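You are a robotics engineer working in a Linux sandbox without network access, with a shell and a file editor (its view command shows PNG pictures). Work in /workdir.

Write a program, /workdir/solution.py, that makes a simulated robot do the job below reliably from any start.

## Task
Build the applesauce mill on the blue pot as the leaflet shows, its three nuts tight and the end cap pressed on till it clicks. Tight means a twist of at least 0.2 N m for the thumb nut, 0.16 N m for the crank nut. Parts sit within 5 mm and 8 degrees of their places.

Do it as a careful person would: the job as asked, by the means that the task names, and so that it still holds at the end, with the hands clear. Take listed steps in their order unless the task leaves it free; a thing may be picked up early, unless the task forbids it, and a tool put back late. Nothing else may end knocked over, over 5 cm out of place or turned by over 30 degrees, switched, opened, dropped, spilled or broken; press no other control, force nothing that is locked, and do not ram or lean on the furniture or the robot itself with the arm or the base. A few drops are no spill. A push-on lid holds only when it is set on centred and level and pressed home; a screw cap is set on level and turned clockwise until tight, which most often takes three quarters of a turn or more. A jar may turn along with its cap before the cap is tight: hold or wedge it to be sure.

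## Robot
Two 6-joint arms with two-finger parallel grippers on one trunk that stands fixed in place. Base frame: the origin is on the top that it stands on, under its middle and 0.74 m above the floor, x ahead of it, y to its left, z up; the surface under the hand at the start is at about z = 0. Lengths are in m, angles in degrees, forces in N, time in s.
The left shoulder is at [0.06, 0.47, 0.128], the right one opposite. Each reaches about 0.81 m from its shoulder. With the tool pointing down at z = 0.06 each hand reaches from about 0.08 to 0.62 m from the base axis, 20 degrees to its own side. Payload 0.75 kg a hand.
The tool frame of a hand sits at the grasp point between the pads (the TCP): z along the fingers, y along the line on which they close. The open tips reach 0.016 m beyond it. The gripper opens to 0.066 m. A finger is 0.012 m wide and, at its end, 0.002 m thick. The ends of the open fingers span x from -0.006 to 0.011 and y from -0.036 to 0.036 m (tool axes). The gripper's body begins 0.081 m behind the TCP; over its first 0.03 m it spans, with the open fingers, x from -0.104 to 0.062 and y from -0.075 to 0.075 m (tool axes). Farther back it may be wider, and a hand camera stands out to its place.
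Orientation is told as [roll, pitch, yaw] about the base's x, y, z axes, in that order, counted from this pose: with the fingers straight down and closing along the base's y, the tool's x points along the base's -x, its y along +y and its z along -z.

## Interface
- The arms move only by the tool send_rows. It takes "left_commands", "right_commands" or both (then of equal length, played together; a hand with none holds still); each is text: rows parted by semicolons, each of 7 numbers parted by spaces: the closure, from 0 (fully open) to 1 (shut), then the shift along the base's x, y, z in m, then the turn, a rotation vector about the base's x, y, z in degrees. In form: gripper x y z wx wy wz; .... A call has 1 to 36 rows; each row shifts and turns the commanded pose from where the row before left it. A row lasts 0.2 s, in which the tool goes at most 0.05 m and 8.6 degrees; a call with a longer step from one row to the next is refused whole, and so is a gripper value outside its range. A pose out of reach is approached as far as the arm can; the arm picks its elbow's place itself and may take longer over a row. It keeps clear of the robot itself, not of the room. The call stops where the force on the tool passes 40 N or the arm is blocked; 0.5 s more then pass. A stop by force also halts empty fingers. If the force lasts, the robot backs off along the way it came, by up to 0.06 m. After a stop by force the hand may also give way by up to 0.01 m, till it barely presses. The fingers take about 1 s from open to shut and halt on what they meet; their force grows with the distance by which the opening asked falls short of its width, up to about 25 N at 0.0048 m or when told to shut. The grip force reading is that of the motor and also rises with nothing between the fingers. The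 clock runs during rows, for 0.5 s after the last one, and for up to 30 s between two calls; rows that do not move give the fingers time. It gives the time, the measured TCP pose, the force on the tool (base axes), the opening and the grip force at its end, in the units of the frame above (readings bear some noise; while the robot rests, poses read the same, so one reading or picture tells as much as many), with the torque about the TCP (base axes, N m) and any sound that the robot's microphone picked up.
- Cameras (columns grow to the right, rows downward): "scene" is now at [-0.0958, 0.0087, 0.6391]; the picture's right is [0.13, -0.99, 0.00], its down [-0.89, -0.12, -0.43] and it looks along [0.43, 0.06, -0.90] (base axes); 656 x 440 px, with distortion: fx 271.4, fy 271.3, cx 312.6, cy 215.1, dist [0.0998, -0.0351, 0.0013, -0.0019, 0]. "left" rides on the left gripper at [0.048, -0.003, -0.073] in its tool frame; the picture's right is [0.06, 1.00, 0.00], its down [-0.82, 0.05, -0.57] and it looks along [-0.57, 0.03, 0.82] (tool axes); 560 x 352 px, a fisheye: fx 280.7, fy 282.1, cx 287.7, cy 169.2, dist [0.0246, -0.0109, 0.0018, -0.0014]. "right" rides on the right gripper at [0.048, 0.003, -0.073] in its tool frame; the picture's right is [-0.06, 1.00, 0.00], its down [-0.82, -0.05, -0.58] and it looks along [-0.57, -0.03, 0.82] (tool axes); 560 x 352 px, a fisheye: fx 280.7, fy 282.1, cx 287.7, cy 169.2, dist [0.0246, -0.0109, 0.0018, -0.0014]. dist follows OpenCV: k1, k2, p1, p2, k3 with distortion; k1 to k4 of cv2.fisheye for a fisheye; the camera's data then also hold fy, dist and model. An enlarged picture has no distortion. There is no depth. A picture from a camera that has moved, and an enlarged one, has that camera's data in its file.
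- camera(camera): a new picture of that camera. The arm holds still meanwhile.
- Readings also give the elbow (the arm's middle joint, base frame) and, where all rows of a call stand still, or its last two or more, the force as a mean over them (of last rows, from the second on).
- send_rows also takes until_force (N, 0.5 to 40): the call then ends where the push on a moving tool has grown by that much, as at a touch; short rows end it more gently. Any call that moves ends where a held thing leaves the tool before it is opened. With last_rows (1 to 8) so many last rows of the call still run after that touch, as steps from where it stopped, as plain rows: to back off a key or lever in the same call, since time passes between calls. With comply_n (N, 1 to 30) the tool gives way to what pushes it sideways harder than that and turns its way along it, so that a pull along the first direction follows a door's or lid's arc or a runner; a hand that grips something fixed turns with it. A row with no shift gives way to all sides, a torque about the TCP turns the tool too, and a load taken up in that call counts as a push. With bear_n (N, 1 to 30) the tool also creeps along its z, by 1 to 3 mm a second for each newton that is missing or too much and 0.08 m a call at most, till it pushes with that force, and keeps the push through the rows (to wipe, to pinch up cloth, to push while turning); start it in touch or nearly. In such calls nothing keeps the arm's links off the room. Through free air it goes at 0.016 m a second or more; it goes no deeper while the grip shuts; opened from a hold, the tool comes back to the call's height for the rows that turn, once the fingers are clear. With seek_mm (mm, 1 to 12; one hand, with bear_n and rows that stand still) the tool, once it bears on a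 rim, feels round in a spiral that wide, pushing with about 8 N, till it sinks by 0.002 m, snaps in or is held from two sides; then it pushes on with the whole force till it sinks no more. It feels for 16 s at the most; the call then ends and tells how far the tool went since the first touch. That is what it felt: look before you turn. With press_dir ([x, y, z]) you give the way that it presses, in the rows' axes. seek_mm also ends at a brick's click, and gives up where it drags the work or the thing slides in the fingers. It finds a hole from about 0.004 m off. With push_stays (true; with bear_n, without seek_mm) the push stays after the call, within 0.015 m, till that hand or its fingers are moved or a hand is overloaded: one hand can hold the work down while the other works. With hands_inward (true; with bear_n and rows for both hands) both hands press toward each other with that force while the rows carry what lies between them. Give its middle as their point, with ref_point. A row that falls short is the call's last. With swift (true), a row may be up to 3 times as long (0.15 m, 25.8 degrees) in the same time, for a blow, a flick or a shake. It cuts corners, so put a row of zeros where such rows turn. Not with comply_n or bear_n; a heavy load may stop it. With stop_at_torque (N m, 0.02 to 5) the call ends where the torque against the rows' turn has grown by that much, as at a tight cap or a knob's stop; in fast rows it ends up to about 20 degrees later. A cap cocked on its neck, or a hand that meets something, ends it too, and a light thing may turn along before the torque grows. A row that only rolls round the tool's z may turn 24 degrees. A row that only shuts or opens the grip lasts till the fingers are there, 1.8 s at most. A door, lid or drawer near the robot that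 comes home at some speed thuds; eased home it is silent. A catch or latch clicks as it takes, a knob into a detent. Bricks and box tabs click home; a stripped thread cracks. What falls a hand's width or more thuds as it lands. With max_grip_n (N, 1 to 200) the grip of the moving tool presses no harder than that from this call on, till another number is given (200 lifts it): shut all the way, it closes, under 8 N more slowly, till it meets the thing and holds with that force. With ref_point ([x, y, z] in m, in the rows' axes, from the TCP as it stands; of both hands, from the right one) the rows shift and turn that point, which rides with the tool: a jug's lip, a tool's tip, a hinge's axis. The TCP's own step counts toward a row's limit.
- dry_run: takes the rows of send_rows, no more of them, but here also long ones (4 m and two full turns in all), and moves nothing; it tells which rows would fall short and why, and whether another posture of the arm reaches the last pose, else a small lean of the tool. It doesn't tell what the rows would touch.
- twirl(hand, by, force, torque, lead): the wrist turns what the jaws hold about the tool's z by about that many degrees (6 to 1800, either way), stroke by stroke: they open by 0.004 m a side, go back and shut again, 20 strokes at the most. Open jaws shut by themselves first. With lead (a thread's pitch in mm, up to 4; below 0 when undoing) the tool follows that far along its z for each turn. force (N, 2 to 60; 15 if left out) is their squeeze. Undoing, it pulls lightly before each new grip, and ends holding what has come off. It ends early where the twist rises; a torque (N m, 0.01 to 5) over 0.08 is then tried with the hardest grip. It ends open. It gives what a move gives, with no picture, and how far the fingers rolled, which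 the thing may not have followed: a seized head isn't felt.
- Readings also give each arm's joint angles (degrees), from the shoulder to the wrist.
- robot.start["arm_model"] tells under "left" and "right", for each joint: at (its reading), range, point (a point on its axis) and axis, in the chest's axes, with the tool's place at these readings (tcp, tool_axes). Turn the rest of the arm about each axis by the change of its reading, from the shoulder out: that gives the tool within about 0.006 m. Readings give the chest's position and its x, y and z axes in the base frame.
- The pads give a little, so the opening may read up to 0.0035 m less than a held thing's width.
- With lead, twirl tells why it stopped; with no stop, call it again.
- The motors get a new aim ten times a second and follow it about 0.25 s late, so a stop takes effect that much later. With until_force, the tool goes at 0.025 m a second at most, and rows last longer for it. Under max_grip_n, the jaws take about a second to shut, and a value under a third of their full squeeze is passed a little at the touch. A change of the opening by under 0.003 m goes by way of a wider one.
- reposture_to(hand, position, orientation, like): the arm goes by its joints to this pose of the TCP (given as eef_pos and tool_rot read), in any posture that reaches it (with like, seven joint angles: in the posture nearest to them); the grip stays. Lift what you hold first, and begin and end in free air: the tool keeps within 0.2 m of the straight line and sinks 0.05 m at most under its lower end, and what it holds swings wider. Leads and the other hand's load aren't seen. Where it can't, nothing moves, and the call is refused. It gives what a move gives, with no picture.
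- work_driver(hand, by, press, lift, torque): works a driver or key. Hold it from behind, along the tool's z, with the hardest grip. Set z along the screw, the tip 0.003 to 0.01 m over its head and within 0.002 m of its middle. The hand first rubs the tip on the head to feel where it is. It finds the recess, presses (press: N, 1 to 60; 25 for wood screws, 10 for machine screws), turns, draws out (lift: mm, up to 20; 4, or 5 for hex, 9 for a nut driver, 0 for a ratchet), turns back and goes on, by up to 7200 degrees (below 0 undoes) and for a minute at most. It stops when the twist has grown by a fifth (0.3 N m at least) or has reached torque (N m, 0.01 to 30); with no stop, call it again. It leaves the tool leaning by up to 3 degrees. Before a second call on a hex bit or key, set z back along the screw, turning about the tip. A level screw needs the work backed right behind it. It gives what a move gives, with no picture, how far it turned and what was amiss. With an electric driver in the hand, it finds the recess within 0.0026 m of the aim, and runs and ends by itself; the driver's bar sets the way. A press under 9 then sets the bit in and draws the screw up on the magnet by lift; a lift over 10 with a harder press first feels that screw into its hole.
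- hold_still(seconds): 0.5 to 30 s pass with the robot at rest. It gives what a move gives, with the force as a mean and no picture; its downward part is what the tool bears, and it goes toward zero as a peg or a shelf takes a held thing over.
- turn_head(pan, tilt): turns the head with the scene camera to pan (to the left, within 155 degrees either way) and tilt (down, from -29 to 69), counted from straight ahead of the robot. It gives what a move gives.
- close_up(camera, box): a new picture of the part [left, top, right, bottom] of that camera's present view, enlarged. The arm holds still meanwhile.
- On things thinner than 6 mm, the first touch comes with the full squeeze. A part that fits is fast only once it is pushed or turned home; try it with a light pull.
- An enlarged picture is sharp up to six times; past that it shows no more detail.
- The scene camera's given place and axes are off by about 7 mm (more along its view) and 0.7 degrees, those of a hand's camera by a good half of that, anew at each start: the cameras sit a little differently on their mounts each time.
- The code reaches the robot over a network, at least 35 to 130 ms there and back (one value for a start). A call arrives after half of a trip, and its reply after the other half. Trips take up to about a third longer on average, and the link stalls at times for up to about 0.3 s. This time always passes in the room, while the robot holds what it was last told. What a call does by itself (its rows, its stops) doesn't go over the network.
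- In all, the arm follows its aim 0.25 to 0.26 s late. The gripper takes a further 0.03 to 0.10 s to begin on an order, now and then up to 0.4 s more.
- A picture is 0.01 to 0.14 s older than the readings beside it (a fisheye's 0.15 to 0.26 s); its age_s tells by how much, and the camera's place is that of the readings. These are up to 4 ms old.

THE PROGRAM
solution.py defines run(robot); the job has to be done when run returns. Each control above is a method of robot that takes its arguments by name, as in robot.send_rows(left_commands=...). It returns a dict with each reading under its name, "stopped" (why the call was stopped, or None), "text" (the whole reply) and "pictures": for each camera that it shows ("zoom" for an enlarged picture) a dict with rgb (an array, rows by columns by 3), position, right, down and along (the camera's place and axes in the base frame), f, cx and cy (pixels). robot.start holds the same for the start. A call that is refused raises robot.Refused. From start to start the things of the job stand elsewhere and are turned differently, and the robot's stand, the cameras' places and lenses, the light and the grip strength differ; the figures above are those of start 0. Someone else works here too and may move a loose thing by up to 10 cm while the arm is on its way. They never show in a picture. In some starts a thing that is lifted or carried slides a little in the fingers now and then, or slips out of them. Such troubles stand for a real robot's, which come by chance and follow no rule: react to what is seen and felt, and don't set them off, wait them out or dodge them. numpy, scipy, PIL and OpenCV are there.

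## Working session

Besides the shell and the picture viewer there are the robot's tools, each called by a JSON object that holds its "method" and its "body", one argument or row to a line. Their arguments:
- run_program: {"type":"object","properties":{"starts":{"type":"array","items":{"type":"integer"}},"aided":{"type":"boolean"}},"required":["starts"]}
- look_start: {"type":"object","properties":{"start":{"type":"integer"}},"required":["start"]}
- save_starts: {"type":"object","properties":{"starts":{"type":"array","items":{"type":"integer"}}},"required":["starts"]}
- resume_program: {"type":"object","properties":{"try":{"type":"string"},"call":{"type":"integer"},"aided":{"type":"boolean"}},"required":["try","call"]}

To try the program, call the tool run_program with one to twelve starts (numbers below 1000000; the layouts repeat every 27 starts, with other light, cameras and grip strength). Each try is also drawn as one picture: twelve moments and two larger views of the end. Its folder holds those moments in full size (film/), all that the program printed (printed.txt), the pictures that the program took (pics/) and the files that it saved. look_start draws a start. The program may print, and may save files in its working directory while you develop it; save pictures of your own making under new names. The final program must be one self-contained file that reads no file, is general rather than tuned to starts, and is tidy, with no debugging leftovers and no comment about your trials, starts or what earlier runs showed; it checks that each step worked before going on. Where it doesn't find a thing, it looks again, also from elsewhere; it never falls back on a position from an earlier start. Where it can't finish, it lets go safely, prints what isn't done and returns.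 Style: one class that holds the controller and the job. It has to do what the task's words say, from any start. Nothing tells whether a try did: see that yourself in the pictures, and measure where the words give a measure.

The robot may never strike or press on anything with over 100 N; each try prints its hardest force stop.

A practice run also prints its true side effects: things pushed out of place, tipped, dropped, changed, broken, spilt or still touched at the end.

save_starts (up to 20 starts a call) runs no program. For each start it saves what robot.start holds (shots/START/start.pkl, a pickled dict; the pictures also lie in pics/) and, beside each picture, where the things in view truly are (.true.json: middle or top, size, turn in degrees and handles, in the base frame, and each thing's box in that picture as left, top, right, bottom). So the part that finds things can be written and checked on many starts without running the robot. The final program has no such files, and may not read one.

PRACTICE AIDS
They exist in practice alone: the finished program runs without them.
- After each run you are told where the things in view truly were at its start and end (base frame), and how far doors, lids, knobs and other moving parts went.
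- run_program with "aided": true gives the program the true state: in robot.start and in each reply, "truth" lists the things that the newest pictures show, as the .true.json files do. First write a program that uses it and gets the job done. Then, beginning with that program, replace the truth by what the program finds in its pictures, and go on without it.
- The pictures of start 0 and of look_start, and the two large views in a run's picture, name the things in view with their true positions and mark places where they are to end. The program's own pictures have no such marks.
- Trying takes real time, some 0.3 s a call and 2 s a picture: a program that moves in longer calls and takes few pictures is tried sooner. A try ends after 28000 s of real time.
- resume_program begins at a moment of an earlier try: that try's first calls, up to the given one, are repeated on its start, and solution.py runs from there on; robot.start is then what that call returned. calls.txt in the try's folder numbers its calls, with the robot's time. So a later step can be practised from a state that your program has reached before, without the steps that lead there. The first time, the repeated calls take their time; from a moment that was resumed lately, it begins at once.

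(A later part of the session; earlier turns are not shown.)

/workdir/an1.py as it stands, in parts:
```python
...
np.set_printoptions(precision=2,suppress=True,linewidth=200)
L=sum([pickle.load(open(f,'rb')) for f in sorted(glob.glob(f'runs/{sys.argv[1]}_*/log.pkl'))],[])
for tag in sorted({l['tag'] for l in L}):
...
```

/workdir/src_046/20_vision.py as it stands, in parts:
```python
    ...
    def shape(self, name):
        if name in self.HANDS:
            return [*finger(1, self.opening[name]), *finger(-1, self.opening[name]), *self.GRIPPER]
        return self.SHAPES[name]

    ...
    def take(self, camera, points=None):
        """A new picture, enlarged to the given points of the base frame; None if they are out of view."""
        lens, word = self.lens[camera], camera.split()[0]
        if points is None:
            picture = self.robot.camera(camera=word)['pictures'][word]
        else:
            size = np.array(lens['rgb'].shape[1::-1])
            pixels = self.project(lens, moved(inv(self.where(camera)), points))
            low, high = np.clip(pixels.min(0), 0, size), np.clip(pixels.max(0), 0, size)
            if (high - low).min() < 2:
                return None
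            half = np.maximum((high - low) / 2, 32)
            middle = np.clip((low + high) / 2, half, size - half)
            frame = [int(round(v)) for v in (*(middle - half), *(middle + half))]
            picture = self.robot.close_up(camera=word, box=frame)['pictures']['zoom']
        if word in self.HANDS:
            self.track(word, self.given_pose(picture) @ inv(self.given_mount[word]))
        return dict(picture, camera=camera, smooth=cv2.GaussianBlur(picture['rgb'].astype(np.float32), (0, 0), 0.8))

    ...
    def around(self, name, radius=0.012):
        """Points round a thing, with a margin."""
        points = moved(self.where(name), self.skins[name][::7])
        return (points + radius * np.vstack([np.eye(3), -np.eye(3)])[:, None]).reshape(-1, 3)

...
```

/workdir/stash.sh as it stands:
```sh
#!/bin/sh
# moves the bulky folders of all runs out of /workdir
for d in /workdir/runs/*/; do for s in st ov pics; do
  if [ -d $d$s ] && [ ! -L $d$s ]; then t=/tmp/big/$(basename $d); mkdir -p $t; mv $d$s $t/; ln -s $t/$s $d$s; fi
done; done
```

View /workdir/runs/046_start350/film.png

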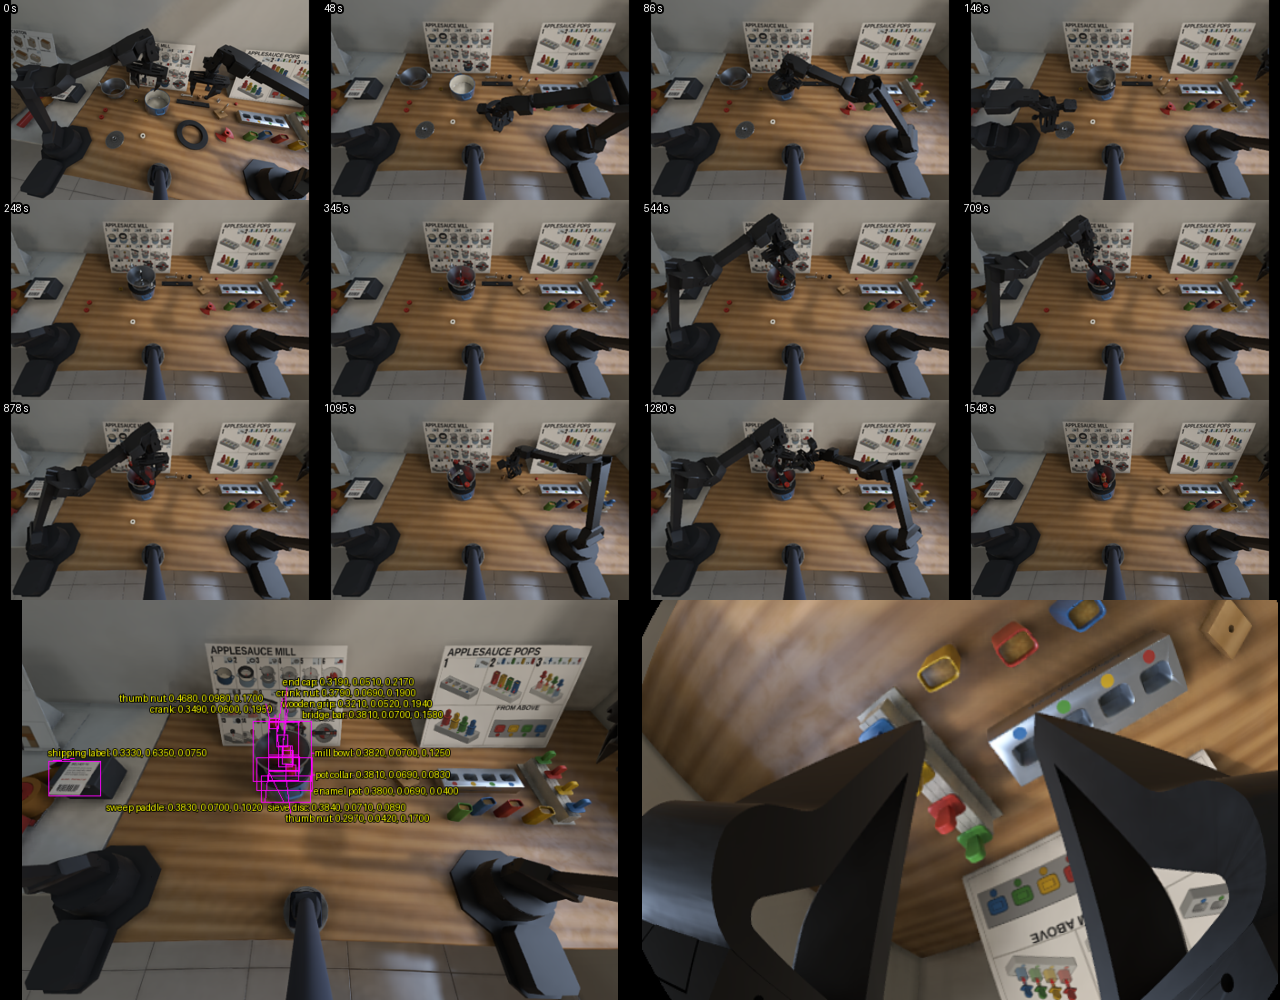

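```bash
cd /workdir; ./stash.sh; cat > last.py <<'E'
import sys,glob,cv2,numpy as np
ims=[]
for d in sorted(glob.glob(f'runs/{sys.argv[1]}_*')):
    p=sorted(glob.glob(d+'/pics/*.png'),key=lambda s:int(s.split('/')[-1].split('_')[0]))[-1]
    im=cv2.imread(p); s=min(400/im.shape[1],300/im.shape[0]); im=cv2.resize(im,None,fx=s,fy=s,interpolation=cv2.INTER_AREA)
    c=np.zeros((300,400,3),np.uint8); c[:im.shape[0],:im.shape[1]]=im
    cv2.putText(c,d.split('start')[-1]+' '+p.split('/')[-1],(4,16),0,0.5,(0,255,255),1); ims.append(c)
while len(ims)%4: ims.append(np.zeros((300,400,3),np.uint8))
cv2.imwrite('v/a.jpg',np.vstack([np.hstack(ims[i:i+4]) for i in range(0,len(ims),4)]))
E
python3 last.py 046; ls runs/046_start350/pics/ | sort -n | tail -4;  ls runs/046_start350/pics/ | wc -l
```

```text
1140_zoom.json
1140_zoom.png
1152_zoom.json
1152_zoom.png
546
```

View /workdir/v/a.jpg

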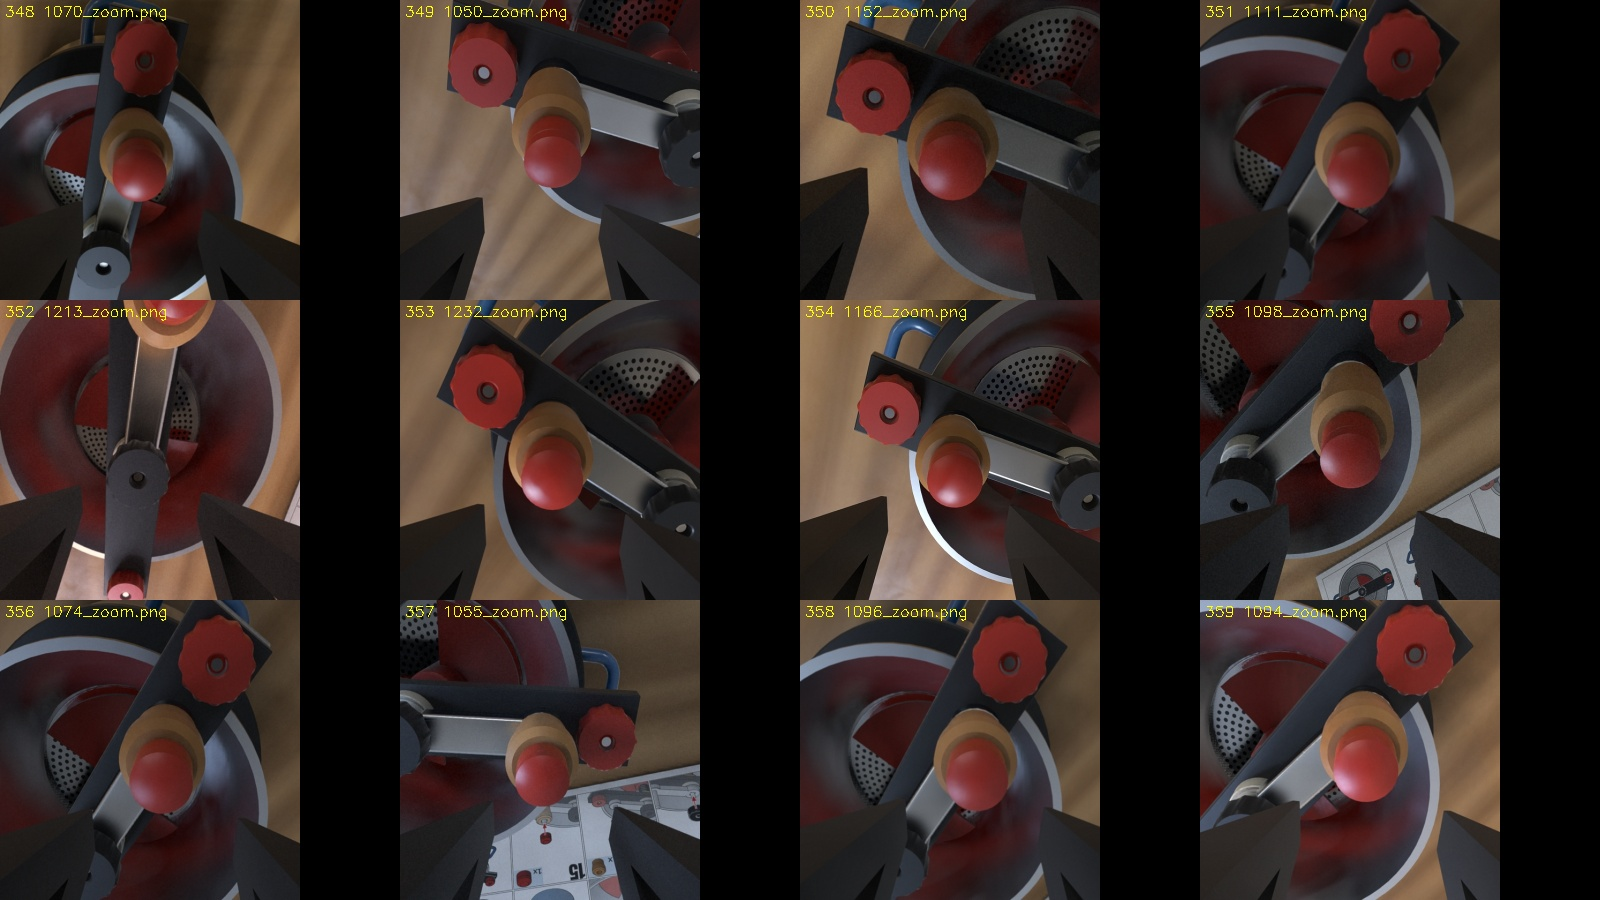

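```bash
cd /workdir; for s in 350 352 353 354; do echo $s; grep hold_still runs/046_start$s/calls.txt; done; cat runs/046_start350/pics/1152_zoom.json; cat > around.py <<'E'
import sys,glob,cv2,numpy as np
# around.py RUN CALL before after : pictures taken round a call of an unaided run
d='runs/'+sys.argv[1]; call=int(sys.argv[2]); b,a=int(sys.argv[3]),int(sys.argv[4])
calls=[l.split() for l in open(d+'/calls.txt')]
z=[c for c in calls if c[-1]=='close_up']
ps=sorted(glob.glob(d+'/pics/*zoom.png'),key=lambda s:int(s.split('/')[-1].split('_')[0]))
print(len(z),len(ps))
k=sum(int(c[0])<call for c in z); ims=[]
for c,p in list(zip(z,ps))[max(0,k-b):k+a]:
    im=cv2.imread(p); s=min(320/im.shape[1],320/im.shape[0]); im=cv2.resize(im,None,fx=s,fy=s,interpolation=cv2.INTER_AREA)
    t=np.zeros((320,320,3),np.uint8); t[:im.shape[0],:im.shape[1]]=im
    cv2.putText(t,' '.join(c[:3]),(4,16),0,0.5,(0,255,255),1); ims.append(t)
while len(ims)%5: ims.append(np.zeros((320,320,3),np.uint8))
cv2.imwrite('v/a.jpg',np.vstack([np.hstack(ims[i:i+5]) for i in range(0,len(ims),5)]))
E
```

```text
350
125 150.1 s hold_still
743 1014.9 s hold_still
352
1122 1574.3 s hold_still
353
768 1105.6 s hold_still
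354
257 331.2 s hold_still
740 1003.4 s hold_still
{"position": [0.2789, 0.0861, 0.3431], "right": [0.7729, 0.634, 0.0271], "down": [0.5006, -0.6355, 0.588], "along": [0.39, -0.4408, -0.8085], "f": 882.4, "cx": 269.5, "cy": 508.8, "age_s": 0.242}
```

```bash
cd /workdir; python3 around.py 046_start350 743 4 16; cp v/a.jpg v/b.jpg; python3 around.py 046_start354 740 4 16; cp v/a.jpg v/c.jpg; python3 around.py 046_start353 768 10 15; cp v/a.jpg v/d.jpg;  python3 around.py 046_start352 1122 17 3; sed -n 730,745p runs/046_start350/calls.txt;  sed -n 728,742p runs/046_start354/calls.txt
```

```text
269 269
271 271
262 262
270 270
730 987.1 s send_rows
731 988.1 s send_rows
732 990.0 s send_rows
733 997.2 s send_rows
734 997.9 s reposture_to
735 1005.6 s send_rows
736 1005.7 s close_up
737 1007.9 s send_rows
738 1007.9 s close_up
739 1009.1 s send_rows
740 1010.1 s send_rows
741 1011.0 s send_rows
742 1013.4 s send_rows
743 1014.9 s hold_still
744 1016.1 s send_rows
745 1016.8 s reposture_to
728 983.8 s send_rows
729 984.6 s reposture_to
730 992.3 s send_rows
731 992.3 s close_up
732 994.5 s send_rows
733 994.6 s close_up
734 995.8 s send_rows
735 996.8 s send_rows
736 997.8 s send_rows
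737 998.8 s send_rows
738 999.7 s send_rows
739 1001.9 s send_rows
740 1003.4 s hold_still
741 1004.6 s send_rows
742 1005.4 s reposture_to
```

View /workdir/v/b.jpg

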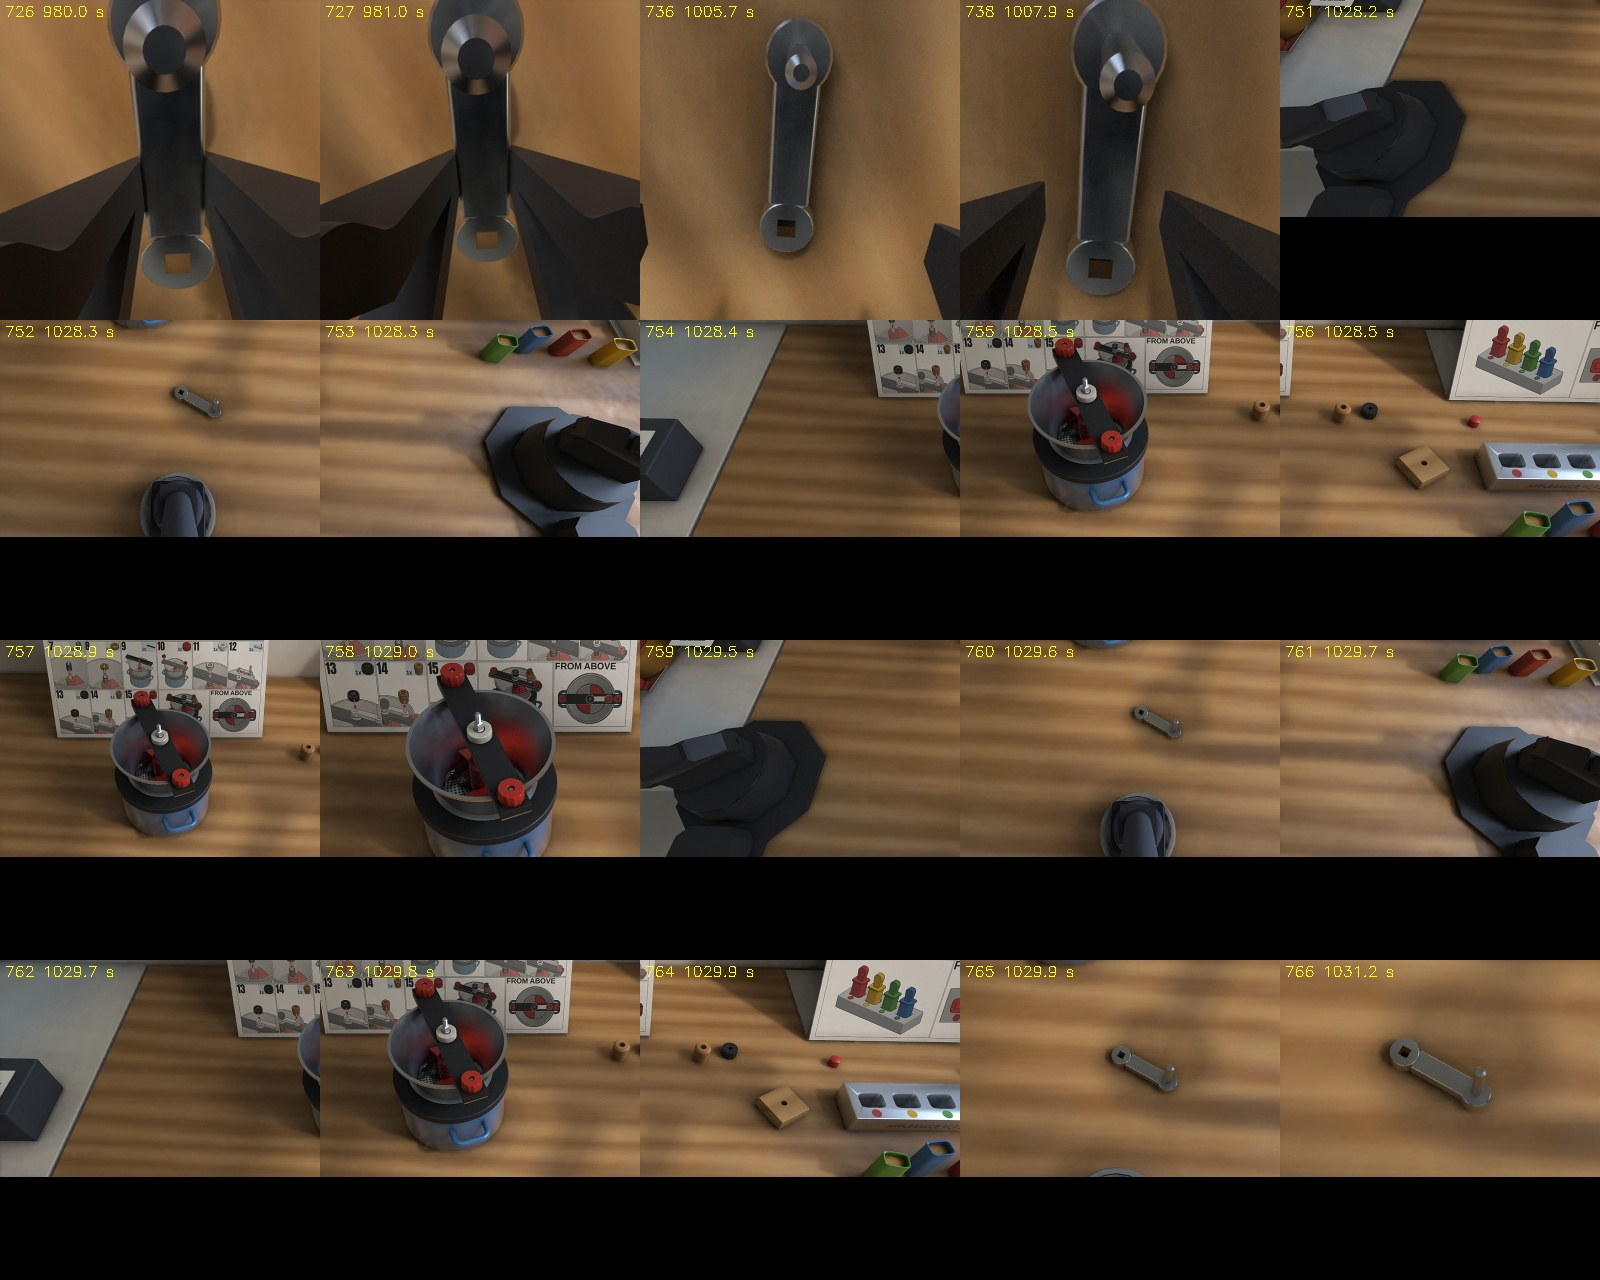

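View /workdir/v/c.jpg

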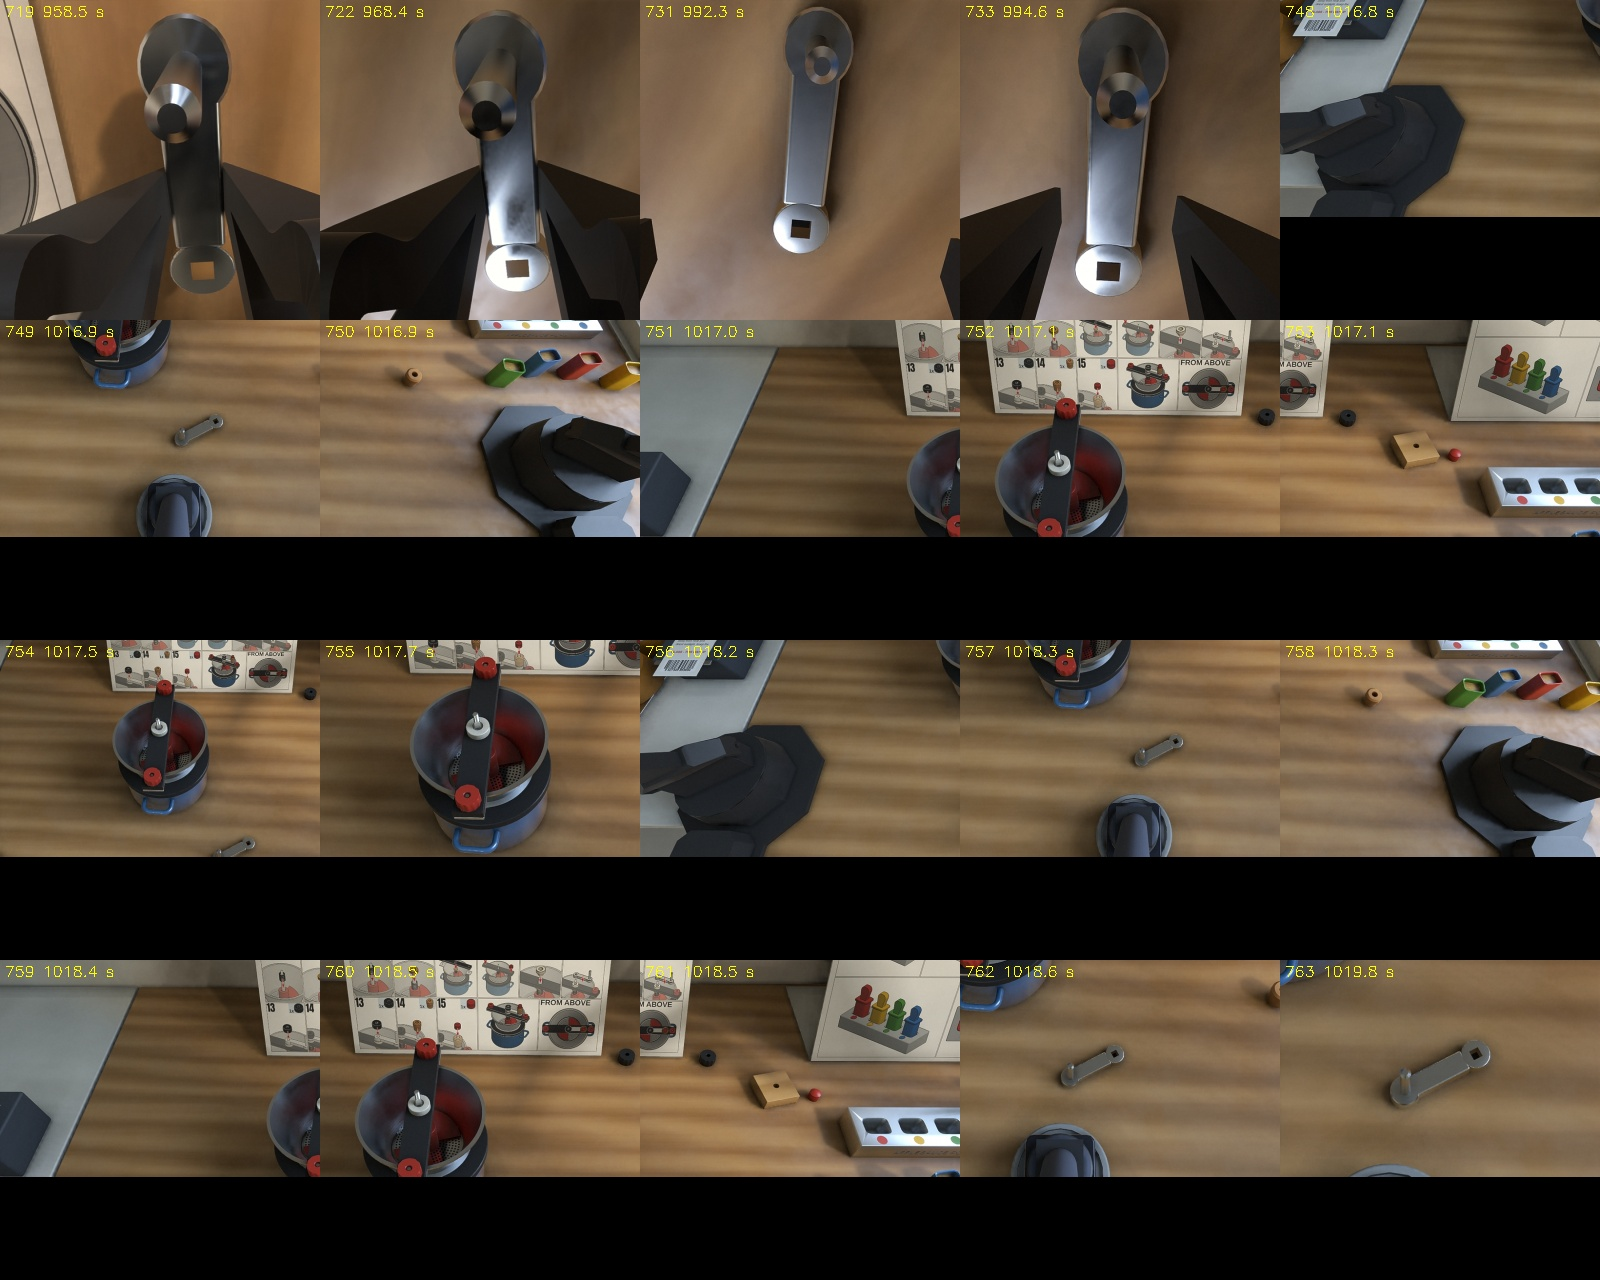

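View /workdir/v/d.jpg

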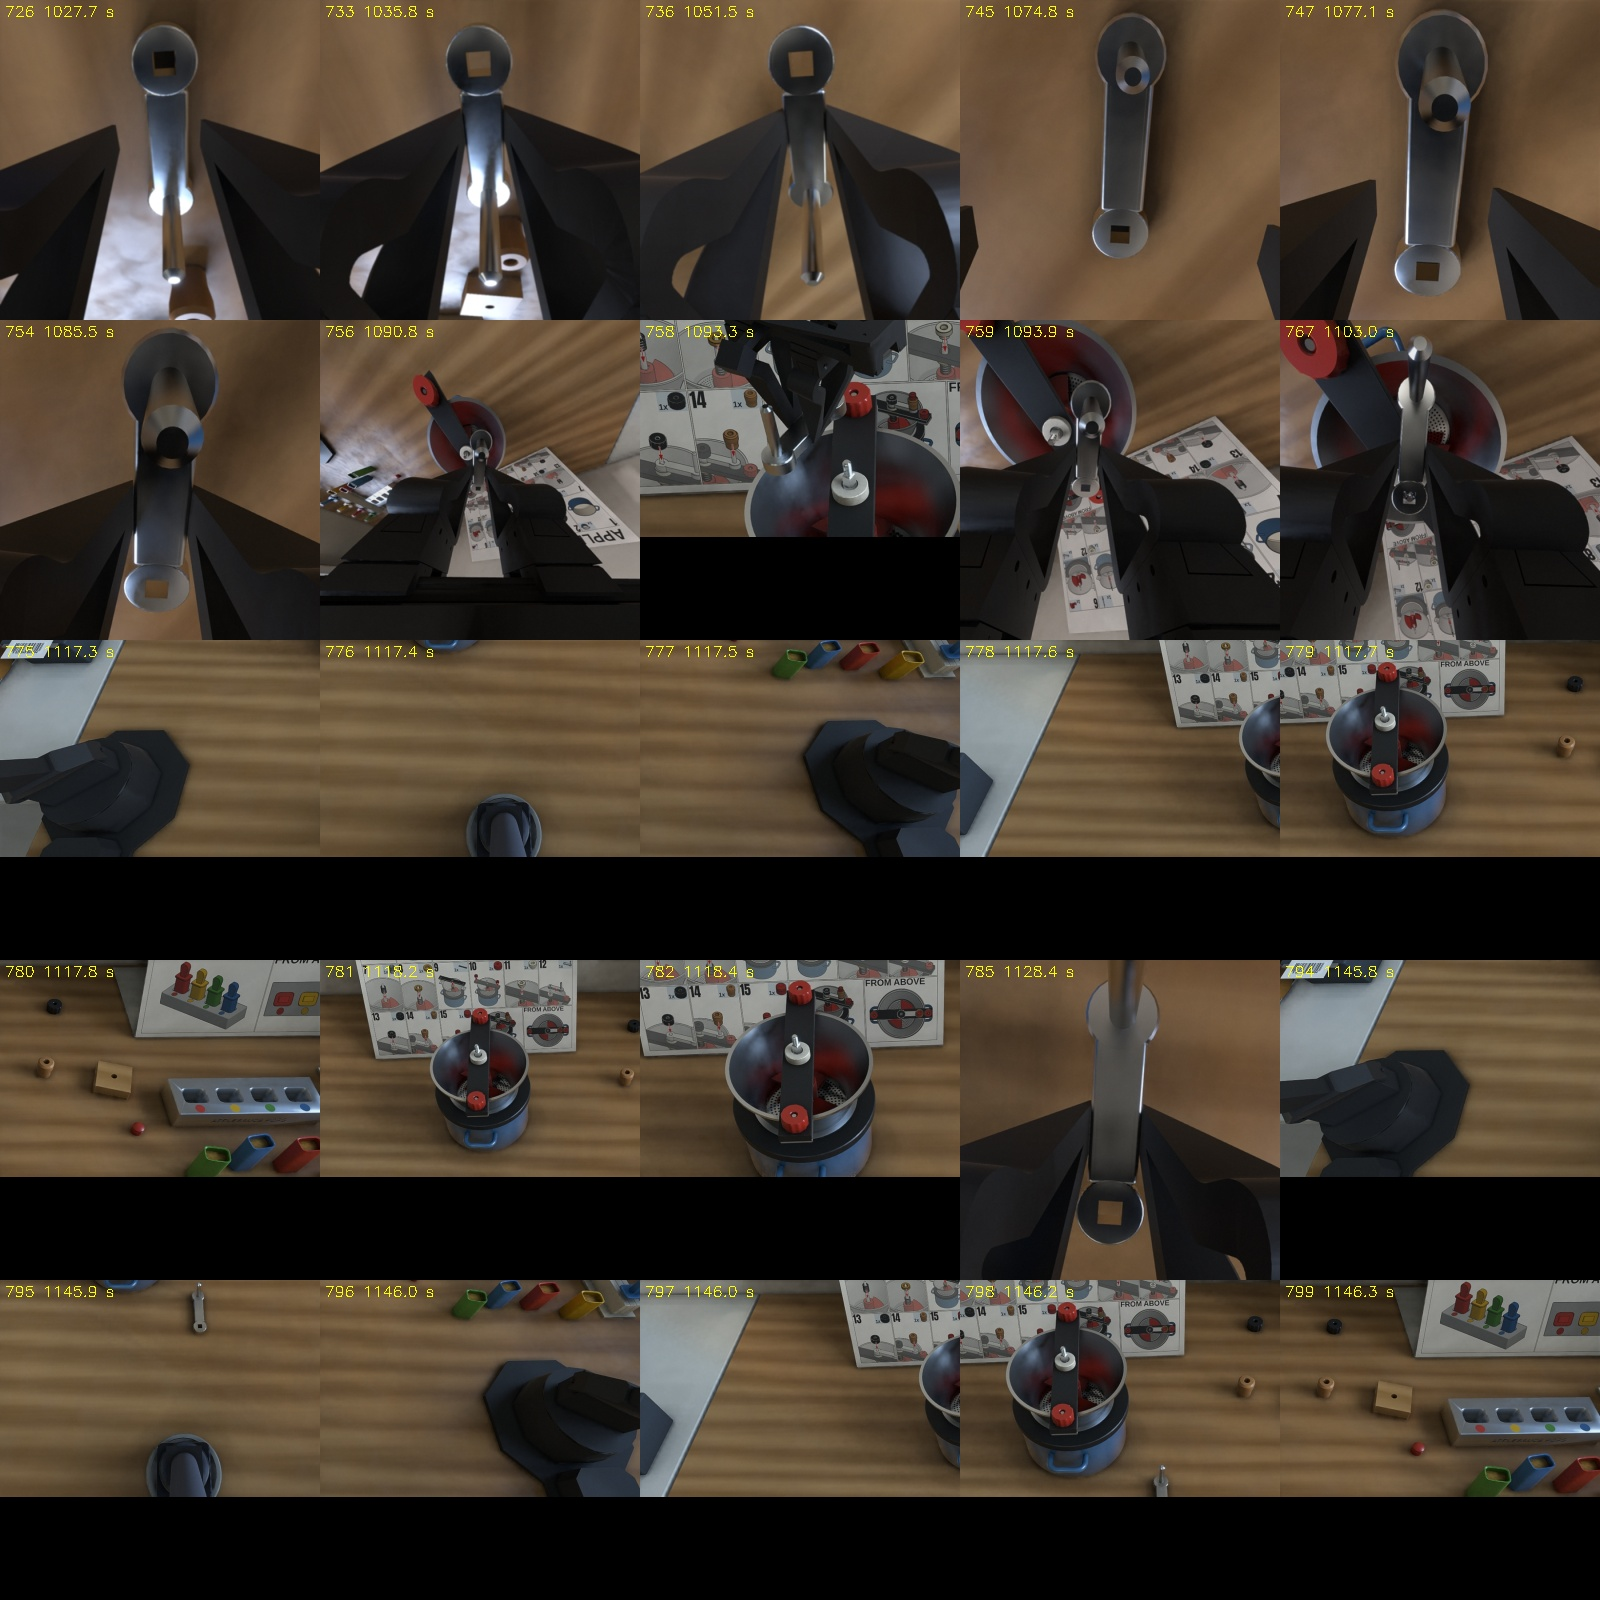

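View /workdir/v/a.jpg

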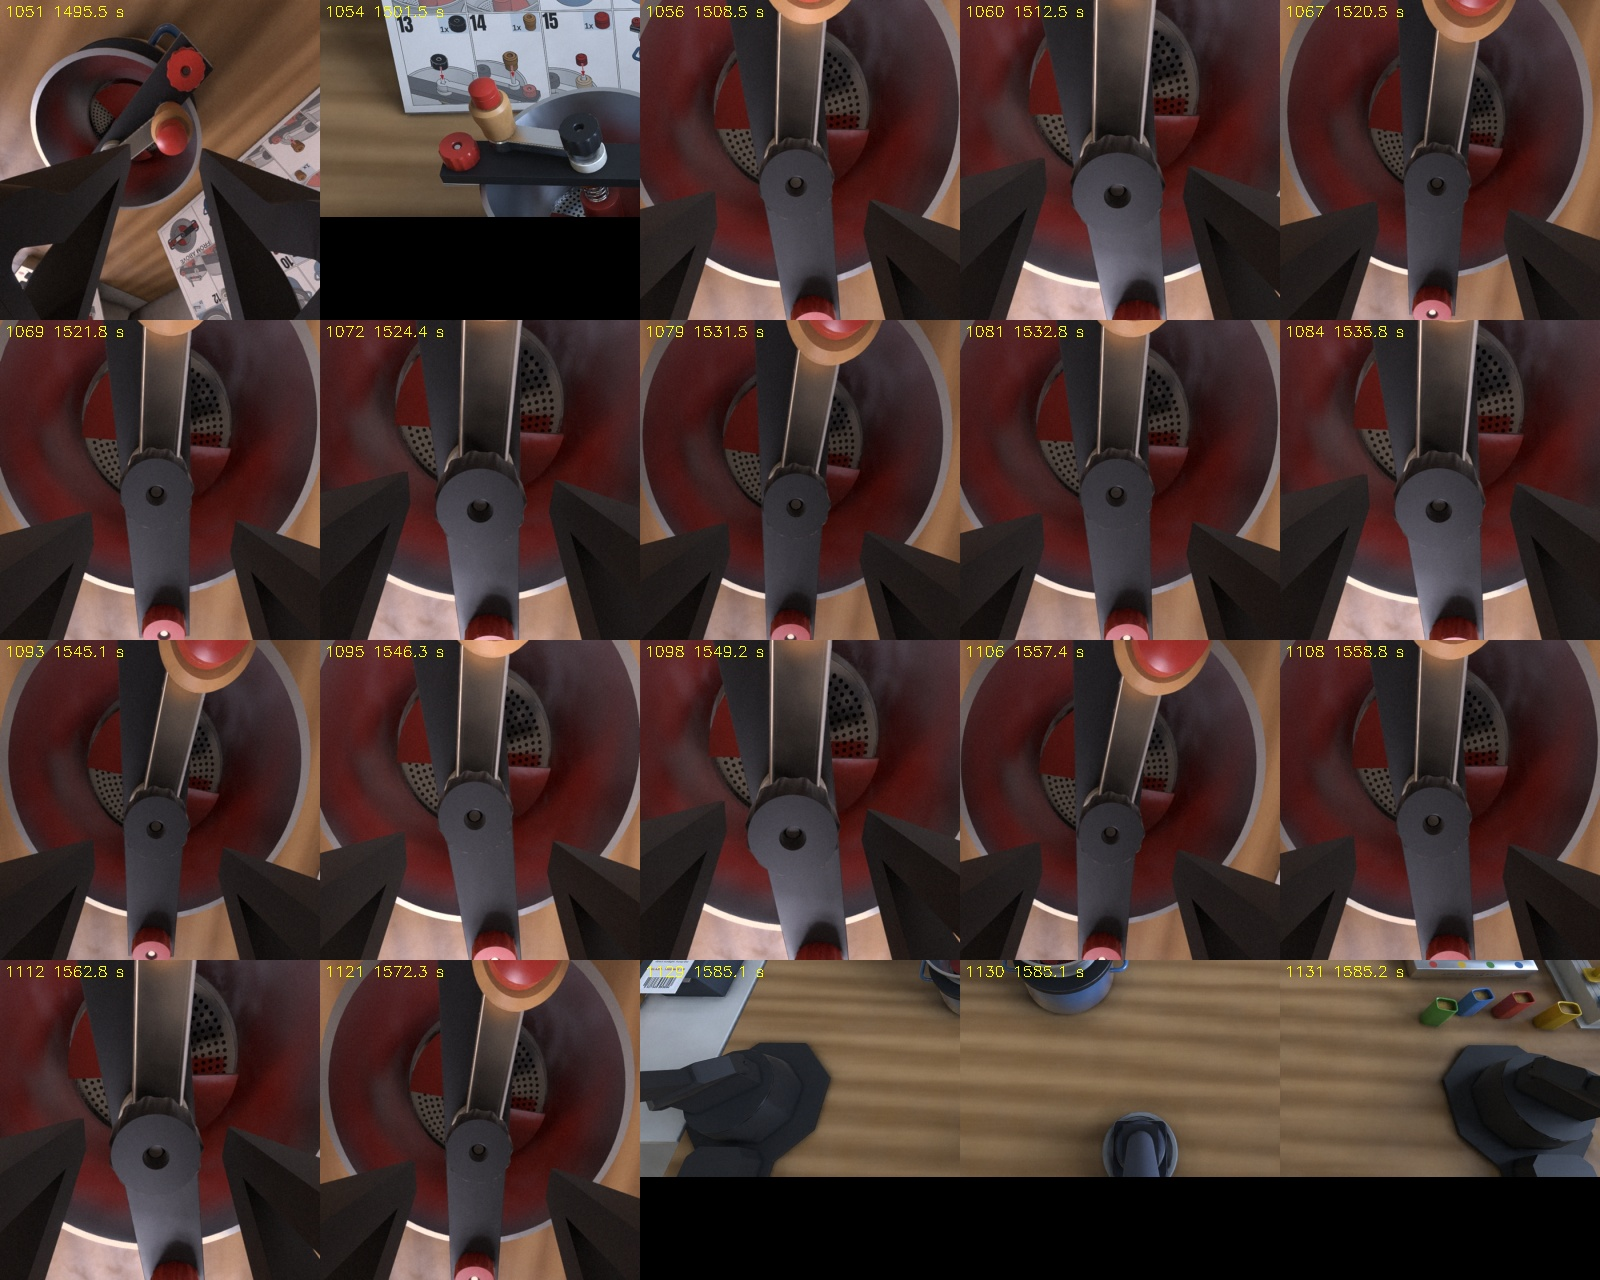

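```bash
cd /workdir; cat dev.py
```

```text
import sys,pickle,time,os; sys.path.insert(0,'/workdir')
from mill import *
np.set_printoptions(precision=2,suppress=True,linewidth=200)
NAMES={'enamel pot':'pot','pot collar':'collar','mill bowl':'bowl','sieve disc':'sieve','spindle':'spindle','spindle holder':'holder','sweep paddle':'paddle','spring':'spring','thrust washer':'washer','bridge bar':'bar','bearing bush':'bush','crank':'crank','wooden grip':'grip','thumb nut':'first thumb nut','crank nut':'crank nut','end cap':'cap'}
def truth_poses(truth):
    out={}
    for t in truth:
        n=NAMES.get(t['name'])
        if not n: continue
        if n in out: n='second thumb nut'
        T=shift(*t['centre'][:2],t['foot_top_z'][0])@spin(t['yaw'])
        out[n]=T@shift(-.0301) if n=='crank' else T
    return out
def overlay(m,pic,founds,label=''):
    im=cv2.cvtColor(np.clip(pic['rgb']*min(3,235/np.percentile(pic['rgb'],99)),0,255).astype(np.uint8),cv2.COLOR_RGB2BGR)
    for i,(n,f) in enumerate(founds):
        if f is None: continue
        for p,s in zip(f['pixels'],f['support']):
            cv2.circle(im,(int(round(p[0]*8)),int(round(p[1]*8))),6,(0,255,0) if s>.4 else (255,0,255),-1,cv2.LINE_AA,3)
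        t='%s q%.2f s%.1f'%(n,f['quality'],f['surprise'])
        cv2.putText(im,t,(4,34+16*i),0,.5,(0,0,0),3); cv2.putText(im,t,(4,34+16*i),0,.5,(0,255,255),1)
    cv2.putText(im,label,(4,16),0,.5,(0,0,0),3); cv2.putText(im,label,(4,16),0,.5,(255,255,255),1)
    return im

class Counted:
    def __init__(self,robot,owner,n=0): self._r=robot; self._o=owner; self.n=n; self.start=robot.start; self.Refused=robot.Refused; self.truth={}; self.seen={}; self.t=0; self.wall={}
    def __getattr__(self,k):
        f=getattr(self._r,k)
        def g(**kw):
            t=time.time(); r=f(**kw); self.n+=1; self.wall[k]=self.wall.get(k,0)+time.time()-t
            if r.get('truth'): self.truth=r['truth']
            for t in self.truth:
                o=self.seen.get((t['name'],0,0,0)); n=NAMES.get(t['name'])
                if o and n and norm(np.subtract(o['centre'],t['centre']))>.006 and max(t['foot_top_z'][0],o['foot_top_z'][0])<.002 and self._o.parent.get(n) not in('left','right'): self._o.log('MOVED',n,o['centre'],t['centre'],t['tilt'])
                self.seen[t['name'],*np.round(t['centre'],2)*('thumb' in t['name'])]=t
            self.t=r.get('time_s',self.t)
            if k not in('camera','close_up','dry_run'):
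                extra=[l for l in r['text'].split('\n') if l and not l.startswith(('left_','right_','time_s','chest','head pan','truth','left joints allow','right joints allow','stops so far'))]
                extra=[l for l in extra if not l.startswith(('Done','All '))or len(l)>40]
                if r['stopped'] or extra: self._o.log('   TEXT',k,r['stopped'],extra)
            return r
        return g
class Dev(MillBuilder):
    def __init__(self,robot,state=None):
        self.f=open('log.txt','w',buffering=1); self.pic=None; os.makedirs('ov',exist_ok=True); os.makedirs('st',exist_ok=True); self.t0=time.time(); self.watching=None; self.ctx={}
        if state:
            st=pickle.load(open('/workdir/runs/'+state,'rb'))
            class R: start=pickle.load(open('/workdir/shots/0/start.pkl','rb'))
            super().__init__(R); self.robot=Counted(robot,self,st.pop('n')); self.__dict__.update(st)
        else: super().__init__(Counted(robot,self))
    def log(self,*a): print('%d %.0f'%(self.robot.n,self.robot.t),*a,file=self.f)
    def state(self,but=()): return dict({k:v for k,v in self.__dict__.items() if k not in ('f','pic','fs','tiles','first_tiles','robot','skins','body','finger','t0','random',*but)},n=self.robot.n)
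    def save(self,tag,**ctx):
        self.ctx=ctx; pickle.dump(self.state(),open('st/%s.pkl'%tag.replace(' ','_'),'wb')); self.log('SAVE',tag,'wall %.0f'%(time.time()-self.t0))
    def flush(self):
        if self.pic is not None:
            cv2.imwrite('ov/%04d.jpg'%self.pic['n'],overlay(self,self.pic,self.fs,'%d %s'%(self.pic['n'],self.pic['camera'])))
            self.log(' PIC',self.pic['n'],self.pic['camera'][:5],'; '.join('%s q%.2f s%.1f n%d'%(n,f['quality'],f['surprise'],len(f['pixels'])) for n,f in self.fs if f))
        self.pic=None
    def take(self,camera,points=None):
        self.flush(); self.pic=super().take(camera,points); self.fs=[]
        if self.pic:
            self.pic['n']=self.robot.n
            pickle.dump(dict(self.state(('lens','unknown')),pic={k:(cv2.imencode('.jpg',v,[1,97])[1] if k=='rgb' else v) for k,v in self.pic.items() if k!='smooth'}),open('st/p%04d.pkl'%self.robot.n,'wb'))
        return self.pic
    def fit(self,*a,**k):
        f=super().fit(*a,**k); self.tried=getattr(self,'tried',[])[-3:]+[f]; return f
    def learn(self,name,within,information,pull):
        self.used=next((f for f in getattr(self,'tried',[]) if f and f['information'] is information),None); super().learn(name,within,information,pull)
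    def measure(self,pic,name,*a,**k):
        self.tried=[]; self.used=None; r=super().measure(pic,name,*a,**k); f=self.used or (self.tried or [None])[0]
        self.fs.append((name+('' if r else '!')+('*' if self.used and f is not self.tried[0] else ''),f)); self.tried=[]; self.used=None; return r
    def look(self,*a,**k):
        r=super().look(*a,**k); self.flush(); self.off(); return r
    def off(self,*a):
        if self.watching: self.log('    off',self.offset(self.watching),*a)
    def follow(self,hand,tools,*a,**k):
        pre=(self.aim[hand].copy(),self.posture(hand,self.read[hand]),[self.posture(hand,self.as_read(hand,t)) for t in tools],self.droop[hand].copy())
        r=super().follow(hand,tools,*a,**k)
        pickle.dump((self.robot.n,hand,*pre,self.aim[hand].copy(),self.posture(hand,self.read[hand]),(a or [k.get('free',True)])[0],self.held(hand),r[hand+'_ft_force'],r[hand+'_ft_torque']),open('moves.pkl','ab'))
        if tools: self.log('  mv',hand[0],len(tools),'err',(step_between(tools[-1],self.where(hand))[:3]*1e3).round(1),'lead',self.lead(hand).round(1),'F',r[hand+'_ft_force'],'op',r[hand+'_opening'],*(['off',self.offset(self.watching).round(1)] if self.watching else []))
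        return r
    def show_truth(self,names):
        for t in self.robot.truth:
            n=NAMES.get(t['name'])
            if n in names or (n and 'thumb' in n and 'second thumb nut' in names): self.log('TRUE',n,t['centre'],'yaw',t['yaw'],'tilt',t['tilt'],t['foot_top_z'],'| est',(self.where(n)[:3,3]*1e3).round(1),'yaw %.1f tilt %.1f'%(bearing(self.where(n)[:,0]),lean(self.where(n))))
    def pick(self,hand,name,grasp):
        self.log('PICK',name,hand,'tilt %.0f'%(180-lean(grasp))); super().pick(hand,name,grasp)
        self.log('HELD',name,step_between(inv(grasp),self.where(name,hand))*[1e3,1e3,1e3,1,1,1],self.opening[hand])
    def insert(self,hand,name,*a):
        if self.watching!=name: self.save('held '+name,hand=hand,name=name)
        self.watching=name; return super().insert(hand,name,*a)
    def roll(self,hand,angle,pace):
        t=super().roll(hand,angle,pace); self.log('  roll %.0f to %.0f T %.2f'%(angle,self.aim[hand][5],t),'lead',self.lead(hand).round(1),self.opening[hand],self.rel()); return t
    def rel(self):
        n=getattr(self,'nut',None)
        if not n: return ''
        Y={t['name']:t for t in self.robot.truth}; c=[t for t in self.robot.truth if t['name']==n.replace('first ','').replace('second ','')]
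        b=Y.get('spindle' if n=='crank nut' else 'mill bowl')
        if not (c and b): return ''
        t=min(c,key=lambda t:norm(self.where(n)[:2,3]-t['centre'][:2])); a=t['yaw']-b['yaw']; a0=self.nut0.setdefault(n,a)
        return 'rel %d base %d'%((a0-a)%360,b['yaw'])+(' play %d tilt %d'%(wrapped(Y['crank']['yaw']-b['yaw'],90),Y['crank']['tilt']) if n=='crank nut' else '')
    def tighten(self,name):
        self.save('tighten '+name); self.nut=name; self.nut0=getattr(self,'nut0',{}); super().tighten(name); self.log('DONE tight',name); self.show_truth(self.mill())
    def revolve(self,name,heading,tol):
        self.save('revolve '+name); self.log('REVOLVE',name,round(self.heading(name)),round(heading)); super().revolve(name,heading,tol)
    def line_up(self,*a):
        self.log('LINE',a[1],round(a[2],1)); return super().line_up(*a)
    def add_part(self,name):
        self.save('before '+name); super().add_part(name)
    def inspect(self,name,*a,**k):
        try: super().inspect(name,*a,**k)
        finally: self.watching=None
        self.show_truth(self.mill())
    def review(self):
        b={n:self.where(n) for n in self.things()}; t=time.time(); super().review(); self.flush()
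        self.log('REVIEW','%.0fs'%(time.time()-t),[(n,((self.where(n)-T)[:2,3]*1e3).round()) for n,T in b.items() if norm((self.where(n)-T)[:2,3])>.004])
    def stir(self,*a):
        r=super().stir(*a); self.log('STIR',r); return r
    def survey(self):
        super().survey(); self.check_survey()
    def report(self,problem):
        import traceback; self.flush(); self.watching=None; self.log('MISHAP',repr(problem)); self.save('mishap %d'%self.robot.n); traceback.print_exc(file=self.f)
        self.mishaps=getattr(self,'mishaps',0)+1
        if self.mishaps>9: raise SystemExit
    def secure_cap(self):
        self.save('press'); super().secure_cap(); self.log('DONE click'); self.show_truth(self.mill())
    def refind(self,picture,name,frame,*a,**k):
        b=self.local[frame]; t=time.time(); super().refind(picture,name,frame,*a,**k)
        if time.time()-t>.7 or b is not self.local[frame]: self.log('REFIND',name,(untwist(inv(b)@self.local[frame])*[1e3,1e3,1e3,57,57,57])[[0,1,5]].round(),'%.1fs'%(time.time()-t))
    def claim(self,camera,name,guess):
        self.tried=[]; r=super().claim(camera,name,guess); f=max(filter(None,self.tried[-2 if name=='crank' else -1:]),key=lambda f:f['quality'],default=None)
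        self.log('CLAIM',name,guess[:2,3],r,f and 'q%.2f c%.2f'%(f['quality'],self.miscolour(self.pic,name,f['pose'])))
        self.fs.append((name+('' if r else '!'),f)); self.flush(); return r
    def check_survey(self):
        TP=truth_poses(list(self.robot.seen.values())); bad=[]
        for n,T in TP.items():
            if n not in self.local: bad.append(n+' MISSING'); continue
            e=min(norm((self.where(n)-X)[:2,3]) for k,X in TP.items() if k[-9:]==n[-9:]); p=self.PARTS[n].period if n in self.PARTS else 180*(n=='pot')
            a=abs(wrapped(bearing(T[:,0])-bearing(self.where(n)[:,0]),p)) if p else 0
            if e>.02 or a>8: bad.append('%s %.0fmm %.0fdeg'%(n,e*1e3,a))
        self.log('SURVEY',bad,[self.where(n)[:2,3] if n in self.local else None for n in self.SOUGHT[:2]],'wall %.0f'%(time.time()-self.t0))
        r=self.relief()[0]; im=np.dstack([np.clip(r*800+80,0,255)*(r>=0)]*3); im[...,2]+=self.unknown*3000; cv2.imwrite('map.png',im.clip(0,255).astype(np.uint8)[300:70:-1,430:70:-1])
    def aided_start(self):
        import json
        for h in self.HANDS: self.learn_mount(h)
        for h in self.HANDS: self.park(h)
        self.note(self.robot.turn_head(pan=4,tilt=57)); p=self.take('scene camera')
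        self.add_frame('scene camera',None,self.given_pose(p),spread((6,6,10),.7))
        TP=truth_poses(self.robot.truth); TP['holder']=TP['spindle']@shift(z=-.005)
        from t_plan import LF
        S=int(os.getcwd().split('start')[-1].split('_')[0])
        for n,T in TP.items(): self.add_frame(n,None,T,spread((4,4,.2),(.3,.3,3 if n not in self.PARTS or self.PARTS[n].period else .1)))
        self.add_frame('leaflet',None,shift(*LF[S%27]),spread((15,15,1),(.5,1,1)))
        for n in ('pot','collar','bowl','bar','leaflet'): self.look('scene camera',n,.03,self.near(n,.15))

def load(run,tag,cls=MillBuilder,_base={}):
    import glob
    st=pickle.load(open(glob.glob('/workdir/runs/%s*/st/%s.pkl'%(run,tag if isinstance(tag,str) else 'p%04d'%tag))[0],'rb'))
    if not _base:
        class R: start=pickle.load(open('/workdir/shots/0/start.pkl','rb'))
        _base.update(MillBuilder(R).__dict__)
    m=cls.__new__(cls); m.__dict__.update(_base); m.__dict__.update(st)
    if 'pic' in st:
        m.pic['rgb']=cv2.imdecode(m.pic['rgb'],1); m.pic['smooth']=cv2.GaussianBlur(m.pic['rgb'].astype(np.float32),(0,0),.8)
    return m
```

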